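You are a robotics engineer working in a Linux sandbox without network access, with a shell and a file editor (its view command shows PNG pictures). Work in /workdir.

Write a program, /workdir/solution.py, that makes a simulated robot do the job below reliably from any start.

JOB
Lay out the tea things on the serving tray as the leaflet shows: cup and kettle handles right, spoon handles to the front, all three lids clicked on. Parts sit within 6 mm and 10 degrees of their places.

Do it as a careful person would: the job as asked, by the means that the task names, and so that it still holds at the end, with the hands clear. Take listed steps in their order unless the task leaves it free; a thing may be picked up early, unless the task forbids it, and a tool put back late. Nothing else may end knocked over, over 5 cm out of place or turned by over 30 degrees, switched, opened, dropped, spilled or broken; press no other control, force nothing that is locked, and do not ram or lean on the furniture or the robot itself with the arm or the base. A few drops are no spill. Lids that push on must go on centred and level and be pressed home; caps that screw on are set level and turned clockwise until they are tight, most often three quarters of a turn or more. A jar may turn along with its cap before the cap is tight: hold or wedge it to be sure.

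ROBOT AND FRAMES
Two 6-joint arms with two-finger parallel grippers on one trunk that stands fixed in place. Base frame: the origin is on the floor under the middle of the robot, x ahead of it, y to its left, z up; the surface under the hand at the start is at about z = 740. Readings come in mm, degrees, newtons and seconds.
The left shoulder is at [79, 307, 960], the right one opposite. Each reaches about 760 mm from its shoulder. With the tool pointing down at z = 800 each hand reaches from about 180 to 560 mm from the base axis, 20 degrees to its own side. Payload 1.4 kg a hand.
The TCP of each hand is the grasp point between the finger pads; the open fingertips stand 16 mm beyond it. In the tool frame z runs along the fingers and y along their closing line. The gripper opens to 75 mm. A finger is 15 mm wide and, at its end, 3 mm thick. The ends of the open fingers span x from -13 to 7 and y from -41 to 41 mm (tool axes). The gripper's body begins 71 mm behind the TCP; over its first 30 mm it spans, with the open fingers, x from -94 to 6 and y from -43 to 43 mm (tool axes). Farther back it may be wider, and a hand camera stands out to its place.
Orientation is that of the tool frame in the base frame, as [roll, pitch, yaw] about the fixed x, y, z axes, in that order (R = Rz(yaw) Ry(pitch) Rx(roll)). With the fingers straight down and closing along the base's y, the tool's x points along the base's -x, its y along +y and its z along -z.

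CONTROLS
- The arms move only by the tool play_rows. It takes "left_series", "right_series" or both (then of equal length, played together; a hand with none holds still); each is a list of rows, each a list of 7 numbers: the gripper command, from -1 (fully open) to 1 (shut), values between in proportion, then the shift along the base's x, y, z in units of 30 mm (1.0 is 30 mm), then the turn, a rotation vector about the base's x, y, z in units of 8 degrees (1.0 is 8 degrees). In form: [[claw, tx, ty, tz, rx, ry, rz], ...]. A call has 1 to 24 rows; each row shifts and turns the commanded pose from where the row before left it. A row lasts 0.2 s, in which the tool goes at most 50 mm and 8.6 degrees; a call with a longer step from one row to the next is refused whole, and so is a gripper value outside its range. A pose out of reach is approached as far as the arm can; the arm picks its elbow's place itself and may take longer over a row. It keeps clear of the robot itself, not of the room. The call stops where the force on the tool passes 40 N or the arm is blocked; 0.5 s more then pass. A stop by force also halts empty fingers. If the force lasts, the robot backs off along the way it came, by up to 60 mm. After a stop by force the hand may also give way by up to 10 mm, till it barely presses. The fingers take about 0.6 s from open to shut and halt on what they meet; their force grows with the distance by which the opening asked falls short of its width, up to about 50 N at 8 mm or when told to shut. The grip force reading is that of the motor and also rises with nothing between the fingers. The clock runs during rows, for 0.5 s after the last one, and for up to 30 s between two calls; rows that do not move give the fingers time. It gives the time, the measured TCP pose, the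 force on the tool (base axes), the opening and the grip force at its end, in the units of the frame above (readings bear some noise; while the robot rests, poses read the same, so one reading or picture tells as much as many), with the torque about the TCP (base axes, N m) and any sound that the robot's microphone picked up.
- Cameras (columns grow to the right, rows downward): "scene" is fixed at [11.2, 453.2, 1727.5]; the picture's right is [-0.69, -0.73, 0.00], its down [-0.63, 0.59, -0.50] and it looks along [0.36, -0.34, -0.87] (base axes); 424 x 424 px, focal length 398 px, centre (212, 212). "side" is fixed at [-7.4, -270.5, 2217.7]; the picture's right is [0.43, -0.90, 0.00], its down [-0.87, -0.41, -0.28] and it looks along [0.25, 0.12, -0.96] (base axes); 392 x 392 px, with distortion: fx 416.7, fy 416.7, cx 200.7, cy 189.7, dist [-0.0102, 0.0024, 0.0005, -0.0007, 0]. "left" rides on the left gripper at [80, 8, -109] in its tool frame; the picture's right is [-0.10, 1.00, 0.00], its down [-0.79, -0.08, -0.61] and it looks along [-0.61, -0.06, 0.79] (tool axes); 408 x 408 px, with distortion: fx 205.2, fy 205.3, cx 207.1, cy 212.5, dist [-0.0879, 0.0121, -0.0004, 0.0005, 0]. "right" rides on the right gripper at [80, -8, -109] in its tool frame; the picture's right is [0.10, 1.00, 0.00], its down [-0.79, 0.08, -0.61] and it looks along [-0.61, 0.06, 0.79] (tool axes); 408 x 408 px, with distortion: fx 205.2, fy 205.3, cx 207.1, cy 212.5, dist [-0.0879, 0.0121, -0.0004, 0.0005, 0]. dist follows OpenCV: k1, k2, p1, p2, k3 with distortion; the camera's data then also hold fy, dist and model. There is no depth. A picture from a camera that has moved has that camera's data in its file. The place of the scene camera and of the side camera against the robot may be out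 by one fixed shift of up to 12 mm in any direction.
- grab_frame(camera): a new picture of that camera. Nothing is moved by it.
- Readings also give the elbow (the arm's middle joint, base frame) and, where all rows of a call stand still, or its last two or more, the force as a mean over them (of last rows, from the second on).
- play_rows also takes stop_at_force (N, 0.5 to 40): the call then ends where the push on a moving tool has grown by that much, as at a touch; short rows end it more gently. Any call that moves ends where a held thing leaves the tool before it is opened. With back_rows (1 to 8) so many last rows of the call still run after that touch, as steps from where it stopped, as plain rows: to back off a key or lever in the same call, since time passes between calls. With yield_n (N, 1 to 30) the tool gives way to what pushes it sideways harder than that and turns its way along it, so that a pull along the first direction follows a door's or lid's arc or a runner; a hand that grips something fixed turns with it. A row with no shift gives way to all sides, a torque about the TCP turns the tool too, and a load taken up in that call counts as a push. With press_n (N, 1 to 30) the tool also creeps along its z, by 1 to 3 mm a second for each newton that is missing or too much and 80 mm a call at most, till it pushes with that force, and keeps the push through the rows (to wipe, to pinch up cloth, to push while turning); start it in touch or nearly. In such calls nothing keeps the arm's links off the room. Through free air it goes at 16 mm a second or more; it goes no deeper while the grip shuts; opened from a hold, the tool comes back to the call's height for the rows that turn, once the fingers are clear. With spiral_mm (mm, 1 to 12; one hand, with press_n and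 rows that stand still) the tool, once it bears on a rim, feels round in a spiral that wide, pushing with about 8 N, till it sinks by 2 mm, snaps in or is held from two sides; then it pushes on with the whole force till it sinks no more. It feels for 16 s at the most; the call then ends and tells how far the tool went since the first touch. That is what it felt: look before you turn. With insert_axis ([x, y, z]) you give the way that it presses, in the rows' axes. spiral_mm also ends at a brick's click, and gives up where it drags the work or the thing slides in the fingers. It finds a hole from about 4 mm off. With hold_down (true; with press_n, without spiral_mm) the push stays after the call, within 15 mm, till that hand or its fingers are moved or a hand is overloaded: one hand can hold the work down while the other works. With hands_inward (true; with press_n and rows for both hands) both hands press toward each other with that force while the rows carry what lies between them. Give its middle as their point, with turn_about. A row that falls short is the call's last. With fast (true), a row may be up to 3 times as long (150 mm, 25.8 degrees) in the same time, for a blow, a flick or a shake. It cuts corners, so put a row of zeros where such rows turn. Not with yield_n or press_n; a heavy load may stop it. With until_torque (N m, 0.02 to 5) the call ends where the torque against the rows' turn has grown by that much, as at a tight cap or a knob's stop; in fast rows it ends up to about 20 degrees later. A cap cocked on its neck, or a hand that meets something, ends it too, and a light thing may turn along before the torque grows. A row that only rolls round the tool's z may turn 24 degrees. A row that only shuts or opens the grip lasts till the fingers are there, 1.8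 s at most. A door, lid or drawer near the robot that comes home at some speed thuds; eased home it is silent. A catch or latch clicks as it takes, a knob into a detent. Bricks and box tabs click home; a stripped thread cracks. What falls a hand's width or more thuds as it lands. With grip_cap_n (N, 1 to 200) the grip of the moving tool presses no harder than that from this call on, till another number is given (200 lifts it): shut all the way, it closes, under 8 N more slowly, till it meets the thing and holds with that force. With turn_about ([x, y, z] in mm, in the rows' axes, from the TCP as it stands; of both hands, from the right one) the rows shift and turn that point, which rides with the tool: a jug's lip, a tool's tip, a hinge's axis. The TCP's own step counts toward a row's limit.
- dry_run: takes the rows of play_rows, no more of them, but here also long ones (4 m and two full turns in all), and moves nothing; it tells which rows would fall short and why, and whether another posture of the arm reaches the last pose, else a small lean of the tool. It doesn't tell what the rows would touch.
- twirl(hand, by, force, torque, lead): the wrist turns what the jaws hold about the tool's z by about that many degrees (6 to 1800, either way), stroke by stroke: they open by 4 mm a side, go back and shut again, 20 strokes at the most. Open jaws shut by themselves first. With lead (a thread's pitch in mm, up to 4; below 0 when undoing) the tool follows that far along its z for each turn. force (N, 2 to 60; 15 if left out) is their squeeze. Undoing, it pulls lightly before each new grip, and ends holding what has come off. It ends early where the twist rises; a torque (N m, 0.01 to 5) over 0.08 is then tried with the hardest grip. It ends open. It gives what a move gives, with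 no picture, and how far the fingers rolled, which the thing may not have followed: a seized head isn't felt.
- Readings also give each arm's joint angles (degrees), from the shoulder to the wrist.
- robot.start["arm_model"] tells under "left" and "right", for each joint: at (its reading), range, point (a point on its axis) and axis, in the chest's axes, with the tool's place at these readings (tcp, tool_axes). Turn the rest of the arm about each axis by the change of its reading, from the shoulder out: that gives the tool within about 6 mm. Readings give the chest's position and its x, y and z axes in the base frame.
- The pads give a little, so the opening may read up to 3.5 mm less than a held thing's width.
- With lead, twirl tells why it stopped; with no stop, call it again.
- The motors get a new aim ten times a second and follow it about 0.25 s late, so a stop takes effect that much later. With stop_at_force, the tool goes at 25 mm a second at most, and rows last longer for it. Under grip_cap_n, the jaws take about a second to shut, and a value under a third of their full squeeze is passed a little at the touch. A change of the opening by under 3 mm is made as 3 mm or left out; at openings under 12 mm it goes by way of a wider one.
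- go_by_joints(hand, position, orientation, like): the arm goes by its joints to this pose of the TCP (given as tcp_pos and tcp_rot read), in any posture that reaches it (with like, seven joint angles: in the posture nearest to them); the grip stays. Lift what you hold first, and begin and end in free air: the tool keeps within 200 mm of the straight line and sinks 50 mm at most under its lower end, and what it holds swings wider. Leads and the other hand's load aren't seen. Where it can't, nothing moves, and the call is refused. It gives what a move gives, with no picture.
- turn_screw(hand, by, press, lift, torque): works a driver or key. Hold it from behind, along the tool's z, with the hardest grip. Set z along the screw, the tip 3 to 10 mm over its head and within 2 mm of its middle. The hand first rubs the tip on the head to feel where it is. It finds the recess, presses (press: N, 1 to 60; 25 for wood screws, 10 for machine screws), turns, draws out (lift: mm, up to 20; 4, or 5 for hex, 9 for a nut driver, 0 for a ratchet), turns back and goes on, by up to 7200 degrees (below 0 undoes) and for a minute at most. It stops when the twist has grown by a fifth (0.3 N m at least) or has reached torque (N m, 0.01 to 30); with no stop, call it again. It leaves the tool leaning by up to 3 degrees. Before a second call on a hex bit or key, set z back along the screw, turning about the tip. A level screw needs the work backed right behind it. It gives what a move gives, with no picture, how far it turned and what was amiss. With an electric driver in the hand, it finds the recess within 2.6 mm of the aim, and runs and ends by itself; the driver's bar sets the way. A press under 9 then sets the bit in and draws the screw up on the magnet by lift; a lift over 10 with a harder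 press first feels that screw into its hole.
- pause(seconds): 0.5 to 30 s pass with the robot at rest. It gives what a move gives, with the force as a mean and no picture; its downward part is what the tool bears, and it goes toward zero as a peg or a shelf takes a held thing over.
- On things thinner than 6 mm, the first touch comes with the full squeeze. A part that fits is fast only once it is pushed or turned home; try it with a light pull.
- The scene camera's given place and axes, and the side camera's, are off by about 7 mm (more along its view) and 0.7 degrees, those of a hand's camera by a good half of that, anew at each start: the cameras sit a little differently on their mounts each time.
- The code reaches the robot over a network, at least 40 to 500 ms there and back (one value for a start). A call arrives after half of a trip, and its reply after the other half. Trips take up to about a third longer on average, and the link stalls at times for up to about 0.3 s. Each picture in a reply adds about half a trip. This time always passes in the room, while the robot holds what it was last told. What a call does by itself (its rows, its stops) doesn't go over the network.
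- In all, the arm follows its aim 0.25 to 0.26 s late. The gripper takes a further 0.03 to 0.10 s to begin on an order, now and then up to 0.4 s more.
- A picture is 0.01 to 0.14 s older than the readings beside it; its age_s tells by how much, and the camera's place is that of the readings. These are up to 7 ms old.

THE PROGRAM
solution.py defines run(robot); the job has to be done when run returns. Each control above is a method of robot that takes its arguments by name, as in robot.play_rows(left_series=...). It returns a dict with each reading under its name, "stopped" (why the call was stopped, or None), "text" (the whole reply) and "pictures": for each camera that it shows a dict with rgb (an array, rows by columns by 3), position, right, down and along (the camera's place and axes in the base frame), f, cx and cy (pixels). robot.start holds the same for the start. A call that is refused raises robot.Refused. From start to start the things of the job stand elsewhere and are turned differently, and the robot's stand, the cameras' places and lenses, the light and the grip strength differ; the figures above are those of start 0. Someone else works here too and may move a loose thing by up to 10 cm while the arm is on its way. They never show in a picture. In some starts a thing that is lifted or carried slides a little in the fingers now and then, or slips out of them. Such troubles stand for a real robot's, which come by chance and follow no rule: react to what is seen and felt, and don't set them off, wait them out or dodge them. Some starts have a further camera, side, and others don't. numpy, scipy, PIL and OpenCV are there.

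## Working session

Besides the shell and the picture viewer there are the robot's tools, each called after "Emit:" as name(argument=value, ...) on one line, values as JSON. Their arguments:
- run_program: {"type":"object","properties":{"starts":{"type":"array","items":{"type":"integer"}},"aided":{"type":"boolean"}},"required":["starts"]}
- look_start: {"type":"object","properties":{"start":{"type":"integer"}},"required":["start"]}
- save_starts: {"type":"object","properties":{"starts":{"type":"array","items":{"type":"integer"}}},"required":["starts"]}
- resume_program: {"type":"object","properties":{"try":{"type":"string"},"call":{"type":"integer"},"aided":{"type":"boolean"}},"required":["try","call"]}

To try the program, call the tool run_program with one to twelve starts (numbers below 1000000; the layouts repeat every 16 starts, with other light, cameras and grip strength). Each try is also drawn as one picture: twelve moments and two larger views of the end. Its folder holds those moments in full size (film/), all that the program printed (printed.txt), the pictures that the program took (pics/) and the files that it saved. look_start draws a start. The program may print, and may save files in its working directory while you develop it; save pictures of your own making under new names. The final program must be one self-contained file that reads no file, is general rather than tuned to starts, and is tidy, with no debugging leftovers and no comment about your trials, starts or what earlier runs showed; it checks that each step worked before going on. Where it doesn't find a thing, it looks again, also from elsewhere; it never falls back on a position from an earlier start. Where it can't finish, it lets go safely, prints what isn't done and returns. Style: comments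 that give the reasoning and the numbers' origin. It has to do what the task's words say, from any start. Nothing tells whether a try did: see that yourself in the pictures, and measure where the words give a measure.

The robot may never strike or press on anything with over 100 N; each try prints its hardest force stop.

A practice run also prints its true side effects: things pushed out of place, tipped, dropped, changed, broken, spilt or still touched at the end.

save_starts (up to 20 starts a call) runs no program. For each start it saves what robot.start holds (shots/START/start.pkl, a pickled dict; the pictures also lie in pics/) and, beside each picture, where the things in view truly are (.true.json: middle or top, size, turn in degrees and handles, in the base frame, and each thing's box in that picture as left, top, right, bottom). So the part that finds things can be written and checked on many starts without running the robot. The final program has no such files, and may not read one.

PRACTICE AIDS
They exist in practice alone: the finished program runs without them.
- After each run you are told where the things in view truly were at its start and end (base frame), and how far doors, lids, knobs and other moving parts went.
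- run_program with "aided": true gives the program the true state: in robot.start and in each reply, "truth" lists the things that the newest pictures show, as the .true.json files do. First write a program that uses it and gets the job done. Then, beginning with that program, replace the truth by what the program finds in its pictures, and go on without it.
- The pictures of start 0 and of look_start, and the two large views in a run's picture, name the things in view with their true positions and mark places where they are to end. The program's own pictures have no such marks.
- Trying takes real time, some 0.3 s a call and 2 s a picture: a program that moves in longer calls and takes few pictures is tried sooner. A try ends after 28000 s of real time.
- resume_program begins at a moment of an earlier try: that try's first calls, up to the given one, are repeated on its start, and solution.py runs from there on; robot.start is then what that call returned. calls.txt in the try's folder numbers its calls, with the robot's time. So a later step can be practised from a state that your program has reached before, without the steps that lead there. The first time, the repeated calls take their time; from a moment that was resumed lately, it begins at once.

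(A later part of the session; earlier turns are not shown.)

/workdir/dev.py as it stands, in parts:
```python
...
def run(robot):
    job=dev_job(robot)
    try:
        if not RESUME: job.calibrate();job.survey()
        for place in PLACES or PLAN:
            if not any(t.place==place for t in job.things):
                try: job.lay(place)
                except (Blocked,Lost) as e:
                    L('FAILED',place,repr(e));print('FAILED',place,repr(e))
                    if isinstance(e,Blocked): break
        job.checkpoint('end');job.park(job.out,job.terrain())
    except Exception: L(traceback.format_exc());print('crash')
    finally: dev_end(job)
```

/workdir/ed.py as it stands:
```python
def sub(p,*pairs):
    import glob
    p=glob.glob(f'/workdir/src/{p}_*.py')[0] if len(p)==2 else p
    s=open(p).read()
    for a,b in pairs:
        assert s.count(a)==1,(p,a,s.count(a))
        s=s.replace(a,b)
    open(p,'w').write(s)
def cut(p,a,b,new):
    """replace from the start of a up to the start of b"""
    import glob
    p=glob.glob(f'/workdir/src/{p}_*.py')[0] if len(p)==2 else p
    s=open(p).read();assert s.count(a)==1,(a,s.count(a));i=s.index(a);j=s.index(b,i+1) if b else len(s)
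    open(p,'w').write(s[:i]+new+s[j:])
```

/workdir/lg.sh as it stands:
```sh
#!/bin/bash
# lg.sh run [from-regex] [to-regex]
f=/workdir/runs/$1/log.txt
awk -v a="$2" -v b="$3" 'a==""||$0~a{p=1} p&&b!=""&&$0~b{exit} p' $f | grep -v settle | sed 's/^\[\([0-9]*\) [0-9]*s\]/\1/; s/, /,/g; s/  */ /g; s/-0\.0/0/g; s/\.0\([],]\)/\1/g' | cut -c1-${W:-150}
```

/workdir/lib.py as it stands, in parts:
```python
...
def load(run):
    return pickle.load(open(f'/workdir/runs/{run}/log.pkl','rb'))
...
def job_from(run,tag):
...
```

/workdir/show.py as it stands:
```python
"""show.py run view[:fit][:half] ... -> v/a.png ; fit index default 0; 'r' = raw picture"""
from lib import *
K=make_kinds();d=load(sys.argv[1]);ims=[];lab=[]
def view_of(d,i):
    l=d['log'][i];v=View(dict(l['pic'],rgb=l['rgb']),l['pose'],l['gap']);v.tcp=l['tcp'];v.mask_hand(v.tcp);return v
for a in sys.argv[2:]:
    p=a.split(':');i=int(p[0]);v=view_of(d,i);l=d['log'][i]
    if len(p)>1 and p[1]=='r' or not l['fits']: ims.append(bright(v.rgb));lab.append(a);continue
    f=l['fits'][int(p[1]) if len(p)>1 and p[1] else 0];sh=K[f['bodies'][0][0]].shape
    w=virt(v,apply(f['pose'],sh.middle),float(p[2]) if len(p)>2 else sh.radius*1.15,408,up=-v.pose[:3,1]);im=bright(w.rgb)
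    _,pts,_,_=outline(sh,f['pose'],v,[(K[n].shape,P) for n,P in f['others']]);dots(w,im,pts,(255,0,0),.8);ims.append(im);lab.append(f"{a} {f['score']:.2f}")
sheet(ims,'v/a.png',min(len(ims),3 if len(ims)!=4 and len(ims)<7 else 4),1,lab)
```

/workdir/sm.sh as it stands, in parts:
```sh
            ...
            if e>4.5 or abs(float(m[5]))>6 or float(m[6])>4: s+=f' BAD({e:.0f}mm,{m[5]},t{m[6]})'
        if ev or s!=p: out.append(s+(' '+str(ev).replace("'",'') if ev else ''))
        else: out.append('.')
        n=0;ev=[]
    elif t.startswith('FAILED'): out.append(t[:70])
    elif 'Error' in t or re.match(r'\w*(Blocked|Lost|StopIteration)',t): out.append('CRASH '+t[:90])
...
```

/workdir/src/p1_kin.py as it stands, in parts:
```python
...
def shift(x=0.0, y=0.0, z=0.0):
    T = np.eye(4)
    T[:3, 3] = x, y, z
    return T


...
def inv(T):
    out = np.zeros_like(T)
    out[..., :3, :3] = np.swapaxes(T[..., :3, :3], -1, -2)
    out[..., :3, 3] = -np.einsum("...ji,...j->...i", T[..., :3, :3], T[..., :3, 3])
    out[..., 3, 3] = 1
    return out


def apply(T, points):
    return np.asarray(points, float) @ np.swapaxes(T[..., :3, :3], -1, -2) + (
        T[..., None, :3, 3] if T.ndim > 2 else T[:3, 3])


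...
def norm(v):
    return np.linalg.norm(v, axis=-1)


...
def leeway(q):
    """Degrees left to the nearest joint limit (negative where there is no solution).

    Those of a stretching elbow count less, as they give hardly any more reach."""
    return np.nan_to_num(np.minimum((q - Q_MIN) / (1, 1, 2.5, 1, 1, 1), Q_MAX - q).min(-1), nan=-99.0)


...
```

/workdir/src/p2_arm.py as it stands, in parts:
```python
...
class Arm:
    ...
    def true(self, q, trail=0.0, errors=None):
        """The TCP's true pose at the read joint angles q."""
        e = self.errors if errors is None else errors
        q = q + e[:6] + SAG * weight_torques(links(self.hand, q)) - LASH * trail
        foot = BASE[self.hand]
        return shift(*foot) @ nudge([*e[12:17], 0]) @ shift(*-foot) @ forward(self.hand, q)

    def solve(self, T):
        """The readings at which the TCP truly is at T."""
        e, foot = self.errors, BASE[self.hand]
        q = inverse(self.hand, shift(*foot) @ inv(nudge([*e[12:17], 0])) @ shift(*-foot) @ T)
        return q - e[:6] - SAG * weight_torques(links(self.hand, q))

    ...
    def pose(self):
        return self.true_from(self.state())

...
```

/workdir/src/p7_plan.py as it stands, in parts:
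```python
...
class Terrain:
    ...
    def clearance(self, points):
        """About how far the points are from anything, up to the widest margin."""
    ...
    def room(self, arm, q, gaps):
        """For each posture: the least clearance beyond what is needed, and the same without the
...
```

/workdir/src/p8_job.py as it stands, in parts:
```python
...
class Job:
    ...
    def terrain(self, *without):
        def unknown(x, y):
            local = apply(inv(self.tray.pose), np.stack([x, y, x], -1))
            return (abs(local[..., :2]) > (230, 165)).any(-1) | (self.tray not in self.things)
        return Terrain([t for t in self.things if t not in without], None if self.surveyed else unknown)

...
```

Emit:
run_program(starts=[0,1,2,3], aided=true)

```text
start 0: the program ran to its end; ended at 876 s after 580 calls; force stops 0; side effects: none; picture: runs/027_start0/film.png
truly, at the start (base frame, mm): serving tray middle [318.0, 43.0, 749.0], turned -92.0 degrees; small guest kettle middle [434.0, 428.0, 810.0], turned -85.0 degrees; small fluted glass middle [259.0, 469.0, 790.0], turned -85.0 degrees; banded napkin pack middle [284.0, 360.0, 777.0], turned 5.0 degrees; rimmed cork coaster middle [397.0, -573.0, 746.0], turned -120.0 degrees; round napkin stand middle [696.0, -489.0, 768.0], turned -65.0 degrees; blue-rimmed saucer middle [222.0, -326.0, 748.0], turned -87.0 degrees; blue-banded cup middle [371.0, -247.0, 771.0], turned -170.0 degrees; black-handled spoon middle [530.0, 4.0, 745.0], turned 16.0 degrees; blue-rimmed saucer middle [237.0, -500.0, 748.0], turned -70.0 degrees; blue-banded cup middle [355.0, -354.0, 771.0], turned -172.0 degrees; black-handled spoon middle [587.0, -22.0, 745.0], turned -3.0 degrees;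 pink tea tub middle [516.0, -266.0, 760.0], turned -93.0 degrees; tea bag pack middle [719.0, -348.0, 757.0], turned 26.0 degrees; pink sugar tub middle [463.0, -342.0, 760.0], turned -100.0 degrees; sugar sachet pack middle [551.0, -172.0, 757.0], turned 165.0 degrees
truly, at the end (base frame, mm): serving tray middle [318.0, 43.0, 749.0], turned -92.0 degrees; small guest kettle middle [383.0, -113.0, 812.0], turned -92.0 degrees; small fluted glass middle [259.0, 469.0, 790.0], turned -85.0 degrees; banded napkin pack middle [414.0, 201.0, 787.0], turned -91.0 degrees; rimmed cork coaster middle [215.0, -118.0, 752.0], turned 60.0 degrees; round napkin stand middle [413.0, 198.0, 774.0], turned 89.0 degrees; blue-rimmed saucer middle [237.0, 26.0, 756.0], turned -86.0 degrees; blue-banded cup middle [371.0, -247.0, 771.0], turned -170.0 degrees; black-handled spoon middle [530.0, 4.0, 745.0], turned 16.0 degrees; blue-rimmed saucer middle [244.0, 193.0, 754.0], turned -6.0 degrees; blue-banded cup middle [355.0, -354.0, 771.0], turned -172.0 degrees; black-handled spoon middle [587.0, -22.0, 745.0], turned -3.0 degrees; pink tea tub middle [410.0, 106.0, 766.0], turned -92.0 degrees; tea bag pack middle [413.0, 103.0, 767.0], turned 88.0 degrees; pink sugar tub middle [406.0, 27.0, 766.0], turned -93.0 degrees; sugar sachet pack middle [402.0, 25.0, 767.0], turned 88.0 degrees
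FAILED sweet Lost("the sweet won't sit")
FAILED left spoon Lost("the spoon won't sit")
FAILED right spoon Lost("the spoon won't sit")
FAILED glass Lost("the glass won't sit")
FAILED left cup Lost("the cup won't sit")
FAILED right cup Lost("the cup won't sit")
cpu 43

start 1: the program ran to its end; ended at 893 s after 521 calls; force stops 0; side effects: none; picture: runs/027_start1/film.png
truly, at the start (base frame, mm): serving tray middle [314.0, 40.0, 749.0], turned -94.0 degrees; small guest kettle middle [431.0, 469.0, 810.0], turned -85.0 degrees; small fluted glass middle [256.0, 509.0, 790.0], turned -85.0 degrees; banded napkin pack middle [282.0, 401.0, 777.0], turned 5.0 degrees; rimmed cork coaster middle [372.0, -513.0, 746.0], turned -16.0 degrees; round napkin stand middle [743.0, -384.0, 768.0], turned 135.0 degrees; blue-rimmed saucer middle [213.0, -304.0, 748.0], turned -82.0 degrees; blue-banded cup middle [356.0, -265.0, 771.0], turned -160.0 degrees; black-handled spoon middle [530.0, -42.0, 745.0], turned 6.0 degrees; blue-rimmed saucer middle [208.0, -453.0, 748.0], turned -85.0 degrees; blue-banded cup middle [370.0, -371.0, 771.0], turned 170.0 degrees; black-handled spoon middle [587.0, -33.0, 745.0], turned -3.0 degrees; pink tea tub middle [611.0, -286.0, 760.0], turned 111.0 degrees; tea bag pack middle [615.0, -168.0, 757.0], turned -132.0 degrees; pink sugar tub middle [478.0, -295.0, 760.0], turned -91.0 degrees; sugar sachet pack middle [745.0, -191.0, 757.0], turned 84.0 degrees
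truly, at the end (base frame, mm): serving tray middle [314.0, 40.0, 749.0], turned -94.0 degrees; small guest kettle middle [372.0, -116.0, 812.0], turned -94.0 degrees; small fluted glass middle [256.0, 509.0, 790.0], turned -85.0 degrees; banded napkin pack middle [413.0, 194.0, 790.0], turned -94.0 degrees; rimmed cork coaster middle [372.0, -513.0, 746.0], turned -16.0 degrees; round napkin stand middle [413.0, 199.0, 777.0], turned -92.0 degrees; blue-rimmed saucer middle [309.0, -385.0, 748.0], turned -64.0 degrees; blue-banded cup middle [356.0, -265.0, 771.0], turned -160.0 degrees; black-handled spoon middle [530.0, -42.0, 745.0], turned 6.0 degrees; blue-rimmed saucer middle [235.0, 27.0, 754.0], turned 170.0 degrees; blue-banded cup middle [383.0, -363.0, 771.0], turned 149.0 degrees; black-handled spoon middle [587.0, -33.0, 745.0], turned -3.0 degrees; pink tea tub middle [406.0, 97.0, 766.0], turned 86.0 degrees; tea bag pack middle [404.0, 98.0, 767.0], turned -94.0 degrees; pink sugar tub middle [401.0, 21.0, 766.0], turned -95.0 degrees; sugar sachet pack middle [400.0, 20.0, 767.0], turned 86.0 degrees
FAILED left saucer Lost("the saucer won't sit")
FAILED coaster Lost("the coaster won't sit")
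FAILED sweet Lost("the sweet won't sit")
FAILED left spoon Lost("the spoon won't sit")
FAILED right spoon Lost("the spoon won't sit")
FAILED glass Lost("the glass won't sit")
FAILED left cup Lost("the cup won't sit")
FAILED right cup Lost("the cup won't sit")
cpu 57

start 2: the program ran to its end; ended at 2373 s after 1157 calls; force stops 77, the hardest at 44 N; side effects: none; picture: runs/027_start2/film.png
truly, at the start (base frame, mm): serving tray middle [375.0, 58.0, 749.0], turned -93.0 degrees; small guest kettle middle [474.0, 465.0, 810.0], turned -95.0 degrees; small fluted glass middle [310.0, 538.0, 790.0], turned -95.0 degrees; banded napkin pack middle [315.0, 427.0, 777.0], turned -5.0 degrees; rimmed cork coaster middle [398.0, -533.0, 746.0], turned -71.0 degrees; round napkin stand middle [731.0, -436.0, 768.0], turned -34.0 degrees; blue-rimmed saucer middle [276.0, -279.0, 748.0], turned -86.0 degrees; blue-banded cup middle [411.0, -236.0, 771.0], turned -179.0 degrees; black-handled spoon middle [582.0, -46.0, 745.0], turned -10.0 degrees; blue-rimmed saucer middle [264.0, -461.0, 748.0], turned 87.0 degrees; blue-banded cup middle [427.0, -394.0, 771.0], turned 63.0 degrees; black-handled spoon middle [644.0, 2.0, 745.0], turned -5.0 degrees; pink tea tub middle [581.0, -260.0, 760.0], turned -88.0 degrees; tea bag pack middle [605.0, -163.0, 757.0], turned -34.0 degrees; pink sugar tub middle [535.0, -342.0, 760.0], turned -83.0 degrees; sugar sachet pack middle [758.0, -295.0, 757.0], turned -71.0 degrees
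truly, at the end (base frame, mm): serving tray middle [385.0, 70.0, 749.0], turned -93.0 degrees; small guest kettle middle [446.0, -85.0, 812.0], turned -93.0 degrees; small fluted glass middle [310.0, 538.0, 790.0], turned -95.0 degrees; banded napkin pack middle [480.0, 230.0, 787.0], turned 89.0 degrees; rimmed cork coaster middle [398.0, -533.0, 746.0], turned -71.0 degrees; round napkin stand middle [480.0, 222.0, 774.0], turned 91.0 degrees; blue-rimmed saucer middle [276.0, -279.0, 748.0], turned -86.0 degrees; blue-banded cup middle [411.0, -236.0, 771.0], turned -179.0 degrees; black-handled spoon middle [582.0, -46.0, 745.0], turned -10.0 degrees; blue-rimmed saucer middle [264.0, -461.0, 748.0], turned 87.0 degrees; blue-banded cup middle [427.0, -394.0, 771.0], turned 63.0 degrees; black-handled spoon middle [644.0, 2.0, 745.0], turned -5.0 degrees; pink tea tub middle [479.0, 129.0, 766.0], turned -93.0 degrees; tea bag pack middle [475.0, 132.0, 767.0], turned -93.0 degrees; pink sugar tub middle [472.0, 49.0, 766.0], turned -93.0 degrees; sugar sachet pack middle [468.0, 49.0, 767.0], turned -93.0 degrees
FAILED tea lid Lost("the tea lid won't sit")
FAILED kettle lid Lost("the kettle lid won't sit")
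FAILED right saucer Lost("the saucer won't sit")
FAILED left saucer Lost("the saucer won't sit")
FAILED coaster Lost("the coaster won't sit")
FAILED sweet Lost("the sweet won't sit")
FAILED left spoon Lost("the spoon won't sit")
FAILED right spoon Lost("the spoon won't sit")
FAILED glass Lost("the glass won't sit")
FAILED left cup Lost("the cup won't sit")
FAILED right cup Lost("the cup won't sit")
cpu 53

start 3: the program ran to its end; ended at 1876 s after 1012 calls; force stops 6, the hardest at 42 N; side effects: none; picture: runs/027_start3/film.png
truly, at the start (base frame, mm): serving tray middle [302.0, 45.0, 749.0], turned -90.0 degrees; small guest kettle middle [458.0, 501.0, 810.0], turned -81.0 degrees; small fluted glass middle [281.0, 530.0, 790.0], turned -81.0 degrees; banded napkin pack middle [314.0, 423.0, 777.0], turned 9.0 degrees; rimmed cork coaster middle [377.0, -518.0, 746.0], turned 113.0 degrees; round napkin stand middle [635.0, -523.0, 768.0], turned -14.0 degrees; blue-rimmed saucer middle [209.0, -308.0, 748.0], turned -85.0 degrees; blue-banded cup middle [354.0, -266.0, 771.0], turned -150.0 degrees; black-handled spoon middle [518.0, 47.0, 745.0], turned 1.0 degrees; blue-rimmed saucer middle [200.0, -512.0, 748.0], turned -178.0 degrees; blue-banded cup middle [367.0, -404.0, 771.0], turned 175.0 degrees; black-handled spoon middle [566.0, 29.0, 745.0], turned 0.0 degrees; pink tea tub middle [480.0, -283.0, 760.0], turned -92.0 degrees; tea bag pack middle [778.0, -351.0, 757.0], turned 6.0 degrees; pink sugar tub middle [555.0, -168.0, 760.0], turned 6.0 degrees; sugar sachet pack middle [715.0, -249.0, 757.0], turned 158.0 degrees
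truly, at the end (base frame, mm): serving tray middle [292.0, 38.0, 749.0], turned -88.0 degrees; small guest kettle middle [370.0, -109.0, 813.0], turned -89.0 degrees; small fluted glass middle [236.0, 504.0, 770.0], turned -57.0 degrees; banded napkin pack middle [373.0, 203.0, 787.0], turned -91.0 degrees; rimmed cork coaster middle [206.0, -122.0, 755.0], turned -154.0 degrees; round napkin stand middle [373.0, 199.0, 774.0], turned 92.0 degrees; blue-rimmed saucer middle [223.0, 188.0, 757.0], turned -50.0 degrees; blue-banded cup middle [354.0, -266.0, 771.0], turned -150.0 degrees; black-handled spoon middle [221.0, 105.0, 751.0], turned -89.0 degrees; blue-rimmed saucer middle [215.0, 16.0, 754.0], turned 171.0 degrees; blue-banded cup middle [367.0, -404.0, 771.0], turned 175.0 degrees; black-handled spoon middle [220.0, -265.0, 745.0], turned 1.0 degrees; pink tea tub middle [379.0, 105.0, 766.0], turned -87.0 degrees; tea bag pack middle [778.0, -351.0, 757.0], turned 6.0 degrees; pink sugar tub middle [383.0, 26.0, 766.0], turned -88.0 degrees; sugar sachet pack middle [383.0, 27.0, 767.0], turned -88.0 degrees
FAILED tea pack Lost('no way to bring the tea pack')
FAILED right spoon Lost("the spoon won't sit")
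FAILED glass Lost("the glass won't sit")
FAILED left cup Lost("the cup won't sit")
FAILED right cup Lost("the cup won't sit")
cpu 78
```

```bash
cd /workdir; ./sm.sh 027_start{0,1,2,3}
```

```text
== 027_start0
. . . . . tpack*2 BAD(5mm,0.0,t0) napkins BAD(5mm,1.0,t0) slid*2 . . . . . sweet*2 [R:there is no room for t, R:there is no room for t, R:out of reach, R:out of reach, R:out of reach, R:out of reach, R:out of reach, R:out of reach, R:out of reach, R:out of reach, R:out of reach] FAILED sweet Lost("the sweet won't sit") Lspoon*0 BAD(306mm,108.0,t0) [R:out of reach, R:out of reach, R:out of reach, R:out of reach, R:out of reach, R:out of reach, R:out of reach, R:out of reach, R:out of reach, R:out of reach, R:out of reach, R:out of reach] FAILED left spoon Lost("the spoon won't sit") Rspoon*0 BAD(299mm,108.0,t0) [R:out of reach, R:out of reach, R:out of reach, R:out of reach, R:out of reach, R:out of reach, R:out of reach, R:out of reach, R:out of reach, R:out of reach, R:out of reach, R:out of reach] FAILED right spoon Lost("the spoon won't sit") glass*0 BAD(586mm,-0.0,t0) [R:out of reach, R:out of reach, R:out of reach, R:out of reach, R:out of reach, R:out of reach, R:out of reach, R:out of reach, R:out of reach, R:out of reach, R:out of reach, R:out of reach] FAILED glass Lost("the glass won't sit") Lcup*0 BAD(459mm,-78.0,t0) [R:out of reach, R:out of reach, R:out of reach, R:out of reach, R:out of reach, R:out of reach, R:out of reach, R:out of reach, R:out of reach, R:out of reach, R:out of reach, R:out of reach] FAILED left cup Lost("the cup won't sit") Rcup*0 BAD(308mm,-78.0,t0) [R:out of reach, R:out of reach, R:out of reach, R:out of reach, R:out of reach, R:out of reach, R:out of reach, R:out of reach, R:out of reach, R:out of reach, R:out of reach, R:out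 of reach] FAILED right cup Lost("the cup won't sit")
== 027_start1
stand BAD(8mm,2.0,t4) . . . . . . . . . Rsaucer*2 Lsaucer*3 BAD(166mm,0.0,t0) [R:no clear way, R:no clear way, R:no clear way, R:no clear way, R:no clear way, R:no clear way, R:no clear way, R:no clear way, R:no clear way, R:no clear way, R:no clear way] FAILED left saucer Lost("the saucer won't sit") coaster*0 BAD(432mm,0.0,t0) [R:no clear way, R:no clear way, R:no clear way, R:no clear way, R:no clear way, R:no clear way, R:no clear way, R:no clear way, R:no clear way, R:no clear way, R:no clear way, R:no clear way] FAILED coaster Lost("the coaster won't sit") sweet*0 [R:no clear way, R:no clear way, R:no clear way, R:no clear way, R:no clear way, R:no clear way, R:no clear way, R:no clear way, R:no clear way, R:no clear way, R:no clear way, R:no clear way] FAILED sweet Lost("the sweet won't sit") Lspoon*0 BAD(326mm,100.0,t0) [R:no clear way, R:no clear way, R:no clear way, R:no clear way, R:no clear way, R:no clear way, R:no clear way, R:no clear way, R:no clear way, R:no clear way, R:no clear way, R:no clear way] FAILED left spoon Lost("the spoon won't sit") Rspoon*0 BAD(300mm,100.0,t0) [R:no clear way, R:no clear way, R:no clear way, R:no clear way, R:no clear way, R:no clear way, R:no clear way, R:no clear way, R:no clear way, R:no clear way, R:no clear way, R:no clear way] FAILED right spoon Lost("the spoon won't sit") glass*0 BAD(626mm,0.0,t0) [R:no clear way, R:no clear way, R:no clear way, R:no clear way, R:no clear way, R:no clear way, R:no clear way, R:no clear way, R:no clear way, R:no clear way, R:no clear way, R:no clear way] FAILED glass Lost("the glass won't sit") Lcup*0 BAD(469mm,-66.0,t0) [R:no clear way, R:no clear way, R:no clear way, R:no clear way, R:no clear way, R:no clear way, R:no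 clear way, R:no clear way, R:no clear way, R:no clear way, R:no clear way, R:no clear way] FAILED left cup Lost("the cup won't sit") Rcup*0 BAD(317mm,-66.0,t0) [R:no clear way, R:no clear way, R:no clear way, R:no clear way, R:no clear way, R:no clear way, R:no clear way, R:no clear way, R:no clear way, R:no clear way, R:no clear way, R:no clear way] FAILED right cup Lost("the cup won't sit")
== 027_start2
. . . . . tpack BAD(36mm,-1.0,t5) [LF, SV] . slid*2 tlid*4 [nosnap, !the arm was blocked;, R:stopped in row 4 (righ, nosnap, !the arm was blocked;, R:stopped in row 4 (righ, nosnap, !the arm was blocked;, R:stopped in row 4 (righ, R:the arm fell short, !the force on the too, R:stopped in row 6 (righ, !the force on the too, R:stopped in row 6 (righ, !the force on the too, R:stopped in row 6 (righ, !the force on the too, R:stopped in row 6 (righ, !the force on the too, R:stopped in row 6 (righ, !the force on the too, R:stopped in row 6 (righ, !the force on the too] FAILED tea lid Lost("the tea lid won't sit") klid*0 [R:stopped in row 6 (righ, !the force on the too, R:stopped in row 6 (righ, !the force on the too, R:stopped in row 6 (righ, R:the arm fell short, !the force on the too, R:stopped in row 6 (righ, !the force on the too, R:stopped in row 6 (righ, !the force on the too, R:stopped in row 6 (righ, !the force on the too, R:stopped in row 6 (righ, !the force on the too, R:stopped in row 5 (righ, !the force on the too, R:stopped in row 6 (righ, !the force on the too, R:stopped in row 6 (righ, !the force on the too, R:stopped in row 6 (righ, !the force on the too] FAILED kettle lid Lost("the kettle lid won't sit") Rsaucer*0 BAD(336mm,-0.0,t0) [R:stopped in row 5 (righ, R:the arm fell short, !the force on the too, R:stopped in row 6 (righ, !the force on the too, R:stopped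 in row 5 (righ, !the force on the too, R:stopped in row 6 (righ, !the force on the too, R:stopped in row 5 (righ, R:the arm fell short, R:the arm fell short, R:the arm fell short, !the force on the too, R:stopped in row 5 (righ, !the force on the too, R:stopped in row 5 (righ, R:the arm fell short, !the force on the too] FAILED right saucer Lost("the saucer won't sit") Lsaucer*0 BAD(502mm,-0.0,t0) [R:stopped in row 6 (righ, R:the arm fell short, R:the arm fell short, R:the arm fell short, !the force on the too, R:stopped in row 7 (righ, R:the arm fell short, !the force on the too, R:stopped in row 7 (righ, !the force on the too, R:stopped in row 7 (righ, !the force on the too, R:stopped in row 7 (righ, !the force on the too, R:stopped in row 7 (righ, !the force on the too, R:stopped in row 7 (righ, !the force on the too, R:stopped in row 7 (righ, !the force on the too] FAILED left saucer Lost("the saucer won't sit") coaster*0 BAD(462mm,0.0,t0) [R:stopped in row 7 (righ, !the force on the too, R:stopped in row 7 (righ, !the force on the too, R:stopped in row 7 (righ, R:the arm fell short, !the force on the too, R:stopped in row 1 (righ, R:the arm fell short, !the force on the too, R:stopped in row 7 (righ, R:the arm fell short, !the force on the too, R:stopped in row 7 (righ, !the force on the too, R:stopped in row 7 (righ, !the force on the too, R:stopped in row 7 (righ, !the force on the too, R:stopped in row 7 (righ, !the force on the too] FAILED coaster Lost("the coaster won't sit") sweet*0 [R:stopped in row 7 (righ, R:the arm fell short, !the force on the too, R:stopped in row 7 (righ, !the force on the too, R:stopped in row 7 (righ, R:the arm fell short, !the force on the too, R:stopped in row 7 (righ, R:the arm fell short, !the force on the too, R:stopped in row 7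 (righ, R:the arm fell short, !the force on the too, R:stopped in row 7 (righ, R:the arm fell short, !the force on the too, R:stopped in row 7 (righ, !the force on the too] FAILED sweet Lost("the sweet won't sit") Lspoon*0 BAD(328mm,83.0,t0) [R:stopped in row 5 (righ, R:the arm fell short, R:the arm fell short, R:the arm fell short, !the force on the too, R:stopped in row 5 (righ, R:the arm fell short, !the force on the too, R:stopped in row 5 (righ, R:the arm fell short, R:the arm fell short, !the force on the too, R:stopped in row 5 (righ, R:the arm fell short, !the force on the too, R:stopped in row 5 (righ] FAILED left spoon Lost("the spoon won't sit") Rspoon*0 BAD(280mm,83.0,t0) [R:the arm fell short, !the force on the too, R:stopped in row 5 (righ, R:the arm fell short, !the force on the too, R:stopped in row 5 (righ, R:the arm fell short, !the force on the too, R:stopped in row 5 (righ, R:the arm fell short, !the force on the too, R:stopped in row 5 (righ, R:the arm fell short, !the force on the too, R:stopped in row 5 (righ, R:the arm fell short, !the force on the too, R:stopped in row 5 (righ] FAILED right spoon Lost("the spoon won't sit") glass*0 BAD(625mm,-0.0,t0) [R:the arm fell short, !the force on the too, R:stopped in row 5 (righ, R:the arm fell short, !the force on the too, R:stopped in row 5 (righ, R:the arm fell short, !the force on the too, R:stopped in row 5 (righ, R:the arm fell short, !the force on the too, R:stopped in row 5 (righ, R:the arm fell short, !the force on the too, R:stopped in row 5 (righ, R:the arm fell short, !the force on the too, R:stopped in row 5 (righ] FAILED glass Lost("the glass won't sit") Lcup*0 BAD(470mm,-86.0,t0) [R:the arm fell short, !the force on the too, R:stopped in row 5 (righ, R:the arm fell short, !the force on the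 too, R:stopped in row 5 (righ, R:the arm fell short, !the force on the too, R:stopped in row 5 (righ, R:the arm fell short, !the force on the too, R:stopped in row 5 (righ, R:the arm fell short, !the force on the too, R:stopped in row 5 (righ, R:the arm fell short, !the force on the too, R:stopped in row 5 (righ] FAILED left cup Lost("the cup won't sit") Rcup*0 BAD(314mm,-86.0,t0) [R:the arm fell short, !the force on the too, R:stopped in row 5 (righ, R:the arm fell short, !the force on the too, R:stopped in row 6 (righ, R:the arm fell short, !the force on the too, R:stopped in row 7 (righ, !the force on the too, R:stopped in row 5 (righ, R:the arm fell short, !the force on the too, R:stopped in row 7 (righ, R:the arm fell short, R:the arm fell short, R:the arm fell short, !the force on the too] FAILED right cup Lost("the cup won't sit")
== 027_start3
. . . . spack*2 tpack*0 BAD(603mm,-84.0,t0) FAILED tea pack Lost('no way to bring the tea pack') napkins BAD(6mm,2.0,t0) slid*2 [!snap it sank and bea] . . Rsaucer*2 Lsaucer*8 BAD(14mm,0.0,t6) [R:no clear way] coaster BAD(12mm,0.0,t6) . Lspoon BAD(10mm,-1.0,t0) Rspoon*12 BAD(170mm,-1.0,t0) [R:the arm fell short, LF, R:no clear way, LF, R:the arm fell short, LF, R:the arm fell short, LF, R:the arm fell short, LF, R:the arm fell short, LF, R:the arm fell short, LF, R:the arm fell short, LF, R:the arm fell short, LF, R:the arm fell short, LF] FAILED right spoon Lost("the spoon won't sit") glass BAD(626mm,-0.0,t95) [R:the arm fell short, LF, R:the arm fell short, R:the arm fell short, R:the arm fell short, R:the arm fell short, R:the arm fell short, R:the arm fell short, R:the arm fell short, R:the arm fell short, R:the arm fell short, R:the arm fell short, !the force on the too, R:stopped in row 8 (left] FAILED glass Lost("the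 glass won't sit") Lcup*0 BAD(469mm,-62.0,t0) [R:the arm fell short, R:the arm fell short, R:the arm fell short, !the force on the too, R:stopped in row 7 (left, R:the arm fell short, !the force on the too, R:stopped in row 13 (lef, !the force on the too, R:stopped in row 7 (left, R:the arm fell short, R:the arm fell short, R:the arm fell short, R:the arm fell short, R:the arm fell short] FAILED left cup Lost("the cup won't sit") Rcup*0 BAD(314mm,-62.0,t0) [R:the arm fell short, !the force on the too, R:stopped in row 10 (lef, R:the arm fell short, R:the arm fell short, R:the arm fell short, R:the arm fell short, !the force on the too, R:stopped in row 10 (lef, R:the arm fell short, R:the arm fell short, R:the arm fell short, R:the arm fell short, R:the arm fell short] FAILED right cup Lost("the cup won't sit")
```

```bash
cd /workdir && export OMP_NUM_THREADS=1 && python3 - <<'EOF'
from ed import *
sub('sm.sh',("""if ev or s!=p: out.append(s+(' '+str(ev).replace("'",'') if ev else ''))""","""import collections;c=collections.Counter(ev)
        if ev or s!=p: out.append(s+(' ['+','.join(k+(f'x{v}' if v>1 else '') for k,v in c.items())+']' if ev else ''))"""),
 ("elif t.startswith('FAILED'): out.append(t[:70])","elif t.startswith('FAILED'): out.append(t[:70]);break"))
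sub('dev.py',("if isinstance(e,Blocked): break","break"))
EOF
./lg.sh 027_start0 SWEET | head -22; ./lg.sh 027_start1 "LEFT SAUCER" | head -48 | grep -v "tray d\|grip\|high"
```

```text
449 SWEET cpu 39
449 take sweet at [531,124,740] left tilt 0 at [531,121,762] open 38 skew False
452 fit v[100] sweet d=[-2.2,0.4,-0.1,0,0,-0.3] s=0.31 n=69
461 reached,left [2,0.1,0.3,-0.2,0,0] F [-3,0,2]
463 grip 0 gap 16.8 F 6 moved [2.5,0.4,-0.2]
465 in_hand v101 d=[0.3,0.9,2.9,15.7,-2.2,0.7] s=0.28/0.55 gap 16.8 lean 16
465 blocked: there is no room for the hand
465 RECOVER there is no room for the hand gap 16.8
466 put [530,121,740] tilt -15 at [530,119,760]
468 in_hand v102 d=[0,-0.1,0,0,0,0] s=0.45/0.47 gap 16.8 lean 0
468 fit v[102] tray d=[0.4,-0.4,-0.5,0,0,-0.2] s=0.59 n=207
474 reached,left [0,1.1,-6.1,0.4,0.2,0.3] F [-6,2,4]
474 high 5.7
476 in_hand v103 d=[0,0,0,0,0,0] s=0.49/0.50 gap 16.8 lean 1
476 fit v[103] tray d=[0.4,-0.1,0,0,0,-0.1] s=0.57 n=211
479 reached,left [0,-0.1,-5.8,0.1,0.2,0.1] F [-6,1,4]
479 high 5.6
481 in_hand v104 d=[0,0,0,0,0,0] s=0.47/0.49 gap 16.8 lean 1
481 fit v[104] tray d=[0.3,-0.2,-0.2,0,0,-0.2] s=0.58 n=211
486 reached,left [-1.1,1.2,-6.2,0.3,0.4,-0.2] F [-3,2,4]
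486 high 5.7
488 in_hand v105 d=[0,0,0,0,0,0] s=0.49/0.50 gap 16.8 lean 1
373 LEFT SAUCER cpu 38
373 take saucer at [213,-306,739] right tilt 58 at [241,-350,760] open 20 skew False
376 fit v[87] saucer d=[-0.1,0.4,0.7,0,0,-0.3] s=0.67 n=237
380 reached,left [-2.3,-0.8,-3.2,0.2,0.4,0.5] F [1,-2,-1]
385 in_hand v88 d=[-0.3,-0.2,0.2,-2.8,-0.1,-0.7] s=0.29/0.29 gap 3.0 lean 17
385 put [254,191,746] tilt 58 at [278,145,767]
385 blocked: no clear way
385 RECOVER no clear way gap 3.0
386 put [213,-305,740] tilt 58 at [241,-350,761]
388 in_hand v89 d=[0,0,0.1,-0.4,0,0] s=0.29/0.36 gap 3.0 lean 20
392 reached,left [-0.4,0.3,-2,0.1,0.1,0.2] F [0,0,3]
394 reached,left [1.3,-1.8,-1.6,-0.2,-0.1,-0.1] F [-2,1,2]
396 fit v[90] saucer d=[-3.1,5.5,0.5,0,0,-0.3] s=0.68 n=241
396 stands [-3.1,5.5,0.5,0,0,-0.3]
396 take saucer at [210,-300,740] right tilt 42 at [250,-333,763] open 20 skew False
398 fit v[91] saucer d=[-0.9,0.8,-0.1,0.1,0,-0.7] s=0.71 n=248
403 reached,left [-2.3,-0.2,-0.8,0,0.4,0.5] F [1,-2,-2]
407 in_hand v92 d=[-1.7,1.5,-2.7,-3.9,-1.6,-0.2] s=0.24/0.34 gap 2.6 lean 30
407 put [254,191,746] tilt 42 at [281,146,768]
407 blocked: no clear way
407 RECOVER no clear way gap 2.6
408 put [209,-299,740] tilt 42 at [249,-333,762]
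410 in_hand v93 d=[0,0.5,-0.5,-1,-2.6,-1.1] s=0.15/0.35 gap 2.6 lean 36
413 reached,left [-2.4,0.5,0,0.2,0.7,-0.2] F [0,-1,2]
415 reached,left [4.5,-1.3,-2.5,-0.2,-1,-0.1] F [-2,2,3]
417 fit v[94] saucer d=[-4.4,5.1,0.2,0,0,-0.4] s=0.71 n=248
417 stands [-4.4,5.1,0.2,0,0,-0.4]
417 take saucer at [205,-294,740] right tilt 50 at [242,-329,762] open 20 skew False
419 fit v[95] saucer d=[-0.6,-0.6,-0.4,-0.1,0,-0.7] s=0.70 n=204
422 reached,left [-2.4,-0.3,-0.8,0.1,0.2,0.1] F [2,-2,-3]
427 in_hand v96 d=[0.4,-0.2,-0.8,-2.3,-1.5,-0.4] s=0.57/0.58 gap 4.1 lean 19
427 put [602,-496,740] tilt 50 at [553,-481,761]
427 blocked: no clear way
427 RECOVER no clear way gap 4.1
428 put [204,-295,740] tilt 50 at [241,-330,761]
428 blocked: no clear way
428 RECOVER no clear way gap 4.1
```

```bash
cd /workdir && export OMP_NUM_THREADS=1 && python3 show.py 027_start0 100 101 101:r 102 && cp v/a.png v/b.png && cat > t51.py <<'EOF'
from lib import *
# replay the route of a held thing: run tag view-index goal-place
job=job_from('027_start1','left saucer');d=load('027_start1');l=d['log'][88];arm=job.arms['right'];arm.q=l['state'][0];arm.aim=arm.q;arm.reading=l['state'][2]
th=min((t for t in job.things if t.kind.name=='saucer'),key=lambda t:norm(t.pose[:2,3]-(213,-306)));ter=job.terrain(th)
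P=l['fits'][-1]['pose'];held=inv(l['tcp'])@P;car=apply(held,th.kind.bulk)
print('q',np.round(arm.q),'leeway',leeway(arm.q))
for h in (0,10,20,45,75,110):
    q=arm.solve(shift(z=h)@arm.pose)[None];T=arm.true(q);pts=apply(T,car)[0];c=ter.clearance(pts)
    print(h,np.round(q[0]),np.round(ter.room(arm,q,4)[0]),np.round(c.min()),np.round(pts[c.argmin()]))
print(job.things[0].pose[:3,3],arm.errors[12:].round(1))
EOF
python3 t51.py
```

```text
q [-39.  39.  28. -18. -42. -82.] leeway 16.5
0 [-39.  39.  28. -19. -42. -82.] [-4.] -92.0 [ 156. -281.  772.]
10 [-39.  37.  28. -17. -42. -82.] [-0.] -82.0 [ 156. -281.  782.]
20 [-39.  36.  28. -15. -42. -82.] [1.] -72.0 [ 156. -281.  792.]
45 [-39.  31.  27. -10. -42. -82.] [12.] -47.0 [ 156. -281.  817.]
75 [-39.  27.  25.  -4. -42. -82.] [17.] -17.0 [ 156. -281.  847.]
110 [-39.  23.  22.   4. -42. -82.] [17.] 16.0 [ 170. -260.  880.]
[318.2221321   37.68603246 740.        ] [ 5.3 -0.7 -1.3 -0.2 -1.1]
```

View /workdir/v/b.png

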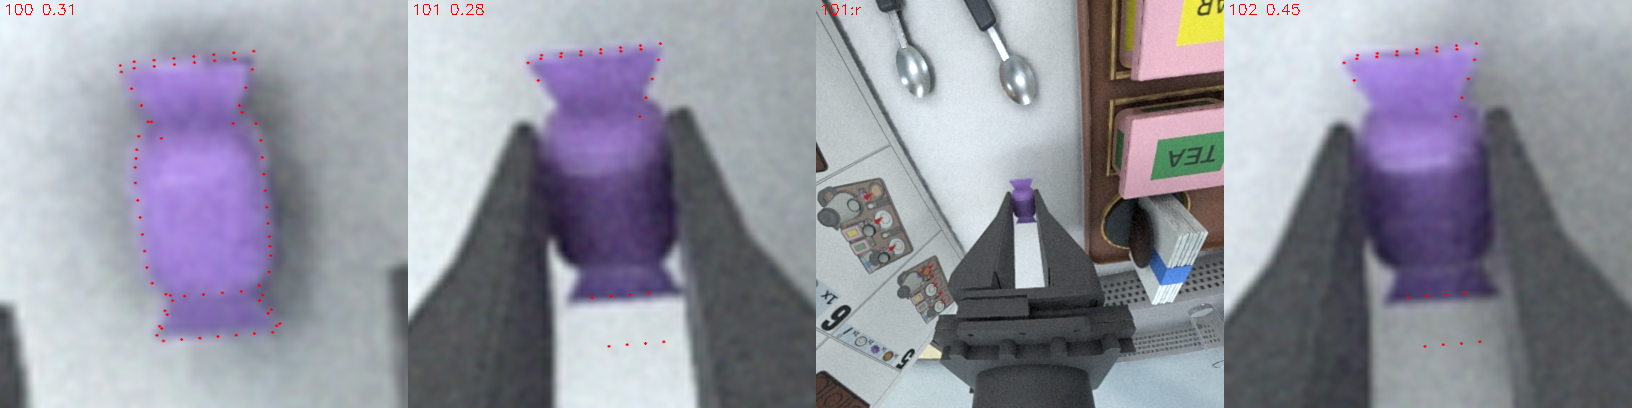

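```bash
cd /workdir && ./lg.sh 027_start1 STAND TEA | tail -9; ./lg.sh 027_start2 "TEA PACK" NAPKINS | tail -14;  ./lg.sh 027_start2 "TEA LID" | head -34 | grep -v "grip\|blocked:"
```

```text
97 in_hand v41 d=[-0.6,2.7,0.7,-0.8,-0.6,2.4] s=0.26/0.39 gap 34.0 lean 1
97 fit v[41] tray d=[-0.3,0,-0.1,0.1,0.1,-0.1] s=0.52 n=148
104 reached,left [-0.4,-0.8,-2.7,-0.2,0.4,-0.2] F [-6,-5,2]
104 high 2.6
105 grip 43 gap 44.0 F 0 moved [0.9,-0.1,-1.6]
107 fit v[42] tray d=[0.3,-0.2,0.6,0.1,0,-0.1] s=0.49 n=171
107 fit v[42] stand d=[-3.5,0.4,1.1,0.1,-0.6,-0.2] s=0.32 n=140
107 stands [-3.5,0.4,1.1,0.1,-0.6,-0.2]
107 = stand TRUE [-7.3,2.5] yaw 2.0 z [6,68] tilt 4
209 fit v[61] tea tub d=[-0.3,0.5,0.4,0,0,-0.4] s=0.53 n=142
218 reached,left [-0.4,0.6,-0.4,0.1,0,0] F [0,0,2]
218 high -0.7
219 grip 48 gap 41.0 F 0 moved [0,0,-1.8]
221 fit v[62] tray d=[1.8,-0.1,0.6,0,0,0.1] s=0.42 n=668
221 fit v[62] tea pack d=[-0.4,0,0,0,-0.1,-0.3] s=0.04 n=79
221 LOOK FOR tea pack
229 find tea pack [(np.float64(0.19),[452,154]),(np.float64(0.1),[485,93])]
241 find tea pack [(np.float64(0.17),[452,154]),(np.float64(0.1),[459,63])]
257 find tea pack [(np.float64(0.17),[452,154]),(np.float64(0.08),[176,-74])]
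257 SURVEY
353 survey 21
353 stands [0,0,0,0,0,0]
353 = tea pack TRUE [-35.4,-8.4] yaw -1.0 z [14,53] tilt 5
431 TEA LID cpu 37
431 take tea lid at [534,-438,740] right tilt 38 at [501,-438,758] open 75 skew False
434 fit v[136] tea lid d=[0.5,-0.4,0.1,0,0,-0.1] s=0.63 n=121
437 reached,left [-1.8,0.5,-2.2,0.2,0.4,0.1] F [-1,0,2]
441 in_hand v137 d=[0.5,0.1,0.8,-0.3,0.3,-0.8] s=0.65/0.65 gap 58.1 lean 0
441 put [452,120,780] tilt 38 at [419,122,797]
444 in_hand v138 d=[-0.1,0,-0.1,0,-0.2,0.1] s=0.65/0.66 gap 58.1 lean 0
444 fit v[138] tray d=[-1.8,-2.3,0.2,0.1,0,0.4] s=0.43 n=558
444 fit v[138] tea tub d=[-0.8,0.4,0.3,-0.1,0,0.5] s=0.52 n=119
448 reached,left [0.4,-1.9,-6,-0.1,0.3,-0.3] F [-2,-3,3]
448 high 5.4
452 press False in 3 moved [1.7,3.1,-2.3]
454 in_hand v139 d=[0,0,0,0,0.1,0] s=0.58/0.60 gap 58.1 lean 4
454 fit v[139] tray d=[-1.4,-0.7,-1,0,0,-0.1] s=0.42 n=465
454 fit v[139] tea tub d=[-0.4,1.1,-0.2,-0.1,0,-0.6] s=0.54 n=46
463 reached,left [-0.5,-2.4,2.5,-0.4,-0.1,0.1] F [-5,-7,13]
463 high -3.8
465 !! None the arm was blocked; the commanded pose is now the measured 
465 RECOVER stopped in row 4 (right hand): the arm was blocked; the comm gap 58.1
466 put [534,-438,740] tilt 38 at [500,-438,757]
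470 in_hand v140 d=[-0.9,0,0.6,-0.1,-4.4,0] s=0.36/0.69 gap 58.1 lean 5
470 fit v[140] tray d=[0,0,0,0,0,0] s=0.00 n=0
474 reached,left [-1.4,1.9,-2.5,0.4,0.3,0.3] F [-2,-1,2]
474 high 1.2
477 fit v[141] tray d=[0,0,0,0,0,0] s=0.00 n=0
477 fit v[141] tea lid d=[-1.3,-2.1,0.7,-0.2,0.2,0.4] s=0.62 n=129
477 stands [-1.3,-2.1,0.7,-0.2,0.2,0.4]
477 take tea lid at [536,-439,741] right tilt 28 at [505,-439,759] open 75 skew False
479 fit v[142] tea lid d=[-0.7,1.6,-0.2,0,0,-0.2] s=0.62 n=129
486 reached,left [0,0.3,-0.4,0,0.3,0.1] F [-1,0,3]
```

```bash
cd /workdir && export OMP_NUM_THREADS=1 && python3 show.py 027_start1 40 41 42:1 && cp v/a.png v/b.png && python3 show.py 027_start2 61:0:70 62:1:70 138:2:70 139:2:70; python3 - <<'EOF'
import cv2,numpy as np
a,b=cv2.imread('/workdir/v/b.png'),cv2.imread('/workdir/v/a.png');a=np.pad(a,((0,0),(0,b.shape[1]-a.shape[1]),(0,0)));cv2.imwrite('/workdir/v/a.png',np.vstack([a,b]))
EOF
```

```text
(no output)
```

View /workdir/v/a.png

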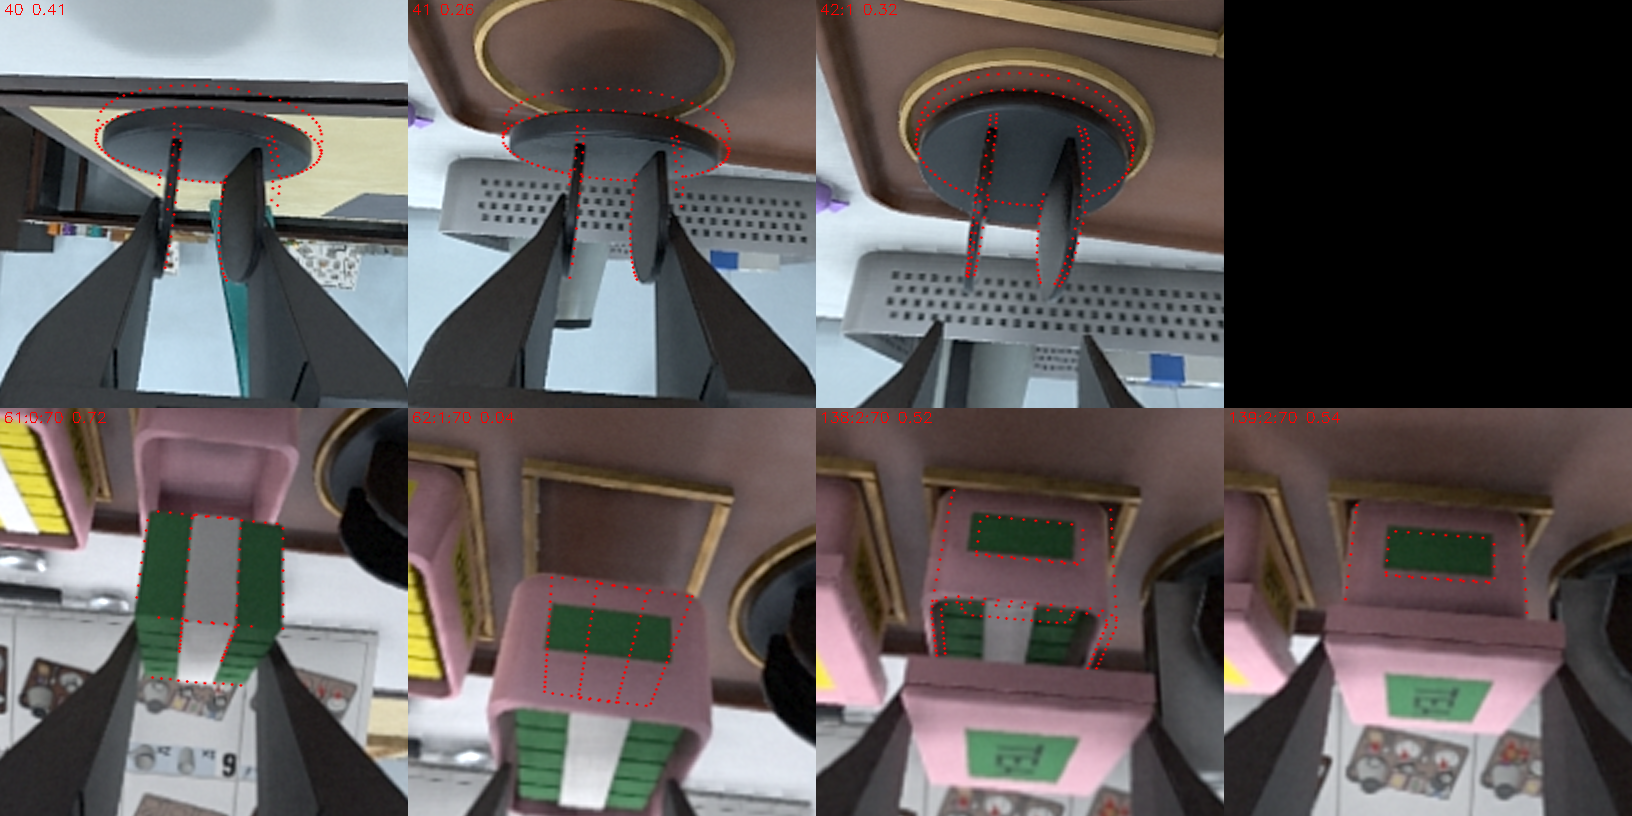

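```bash
cd /workdir && for r in 027_start{0,1,2,3}; do echo == $r; ./lg.sh $r "SUGAR LID" "RIGHT SAUCER" | grep -B4 " press \| !! " | grep "reached\|press\|!!" | head -14 | cut -d' ' -f2- | sed 's/reached,left//; s/,[^,]*,[^,]*,[^,]*\] F/] F/' | cut -c1-110 | paste -sd'|' | sed 's/|press/ press/g; s/|!!/ !!/g' | tr '|' '\n'; done
```

```text
== 027_start0
 [0.4,1.7,-0.8] F [1,2,5] !! snap  press True in 1 moved [0.1,0.8,-1.2]
 [-0.2,-0.2,-6.2] F [-1,-2,4] !! snap  press True in 1 moved [1.2,-0.3,-6.9]
 [-0.1,0.3,1.4] F [-1,2,3] !! snap  press True in 2 moved [1.1,-0.2,-1.7]
== 027_start1
 [-0.6,0.7,-1.2] F [1,0,3] !! snap  press True in 2 moved [0.7,0.8,-1.3]
 [-1.1,-1.1,-6.3] F [0,0,3] !! snap  press True in 2 moved [-0.5,-1.5,-6.7]
 [-0.4,-0.2,-0.3] F [0,0,4] !! snap  press True in 1 moved [-0.2,0.1,-1.5]
== 027_start2
 [-1,-0.2,-4.9] F [-2,2,5] !! snap  press True in 2 moved [-0.4,2.4,-6.3]
 [0.4,-1.9,-6] F [-2,-3,3] press False in 3 moved [1.7,3.1,-2.3]
 [-0.5,-2.4,2.5] F [-5,-7,13] !! None the arm was blocked; the commanded pose is now the measured 
 [-1.3,-2.6,-5.1] F [4,7,7] press False in 3 moved [1.6,-7.6,-0.2]
 [-3.1,8.2,-3.3] F [0,3,15] !! None the arm was blocked; the commanded pose is now the measured 
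 [0.2,-0.4,-6.3] F [-2,0,4] press False in 3 moved [-1.5,4.4,-9.2]
 [7.3,-1.8,6.7] F [-8,-9,18]
== 027_start3
 [-0.9,-0.5,-7.4] F [9,6,1] !! snap it sank and bears again,or is held from two sides; the comm since the first touch: [-0.6,0,-1.1] press True in 3 moved [-2.2,1.9,-6.7]
 [1.7,-0.7,-1.6] F [2,1,4] !! snap  press True in 1 moved [1.3,-0.5,-1.5]
 [0.3,-0.1,-3.2] F [4,-5,1] !! snap  press True in 2 moved [0.1,0.1,-2.8]
```

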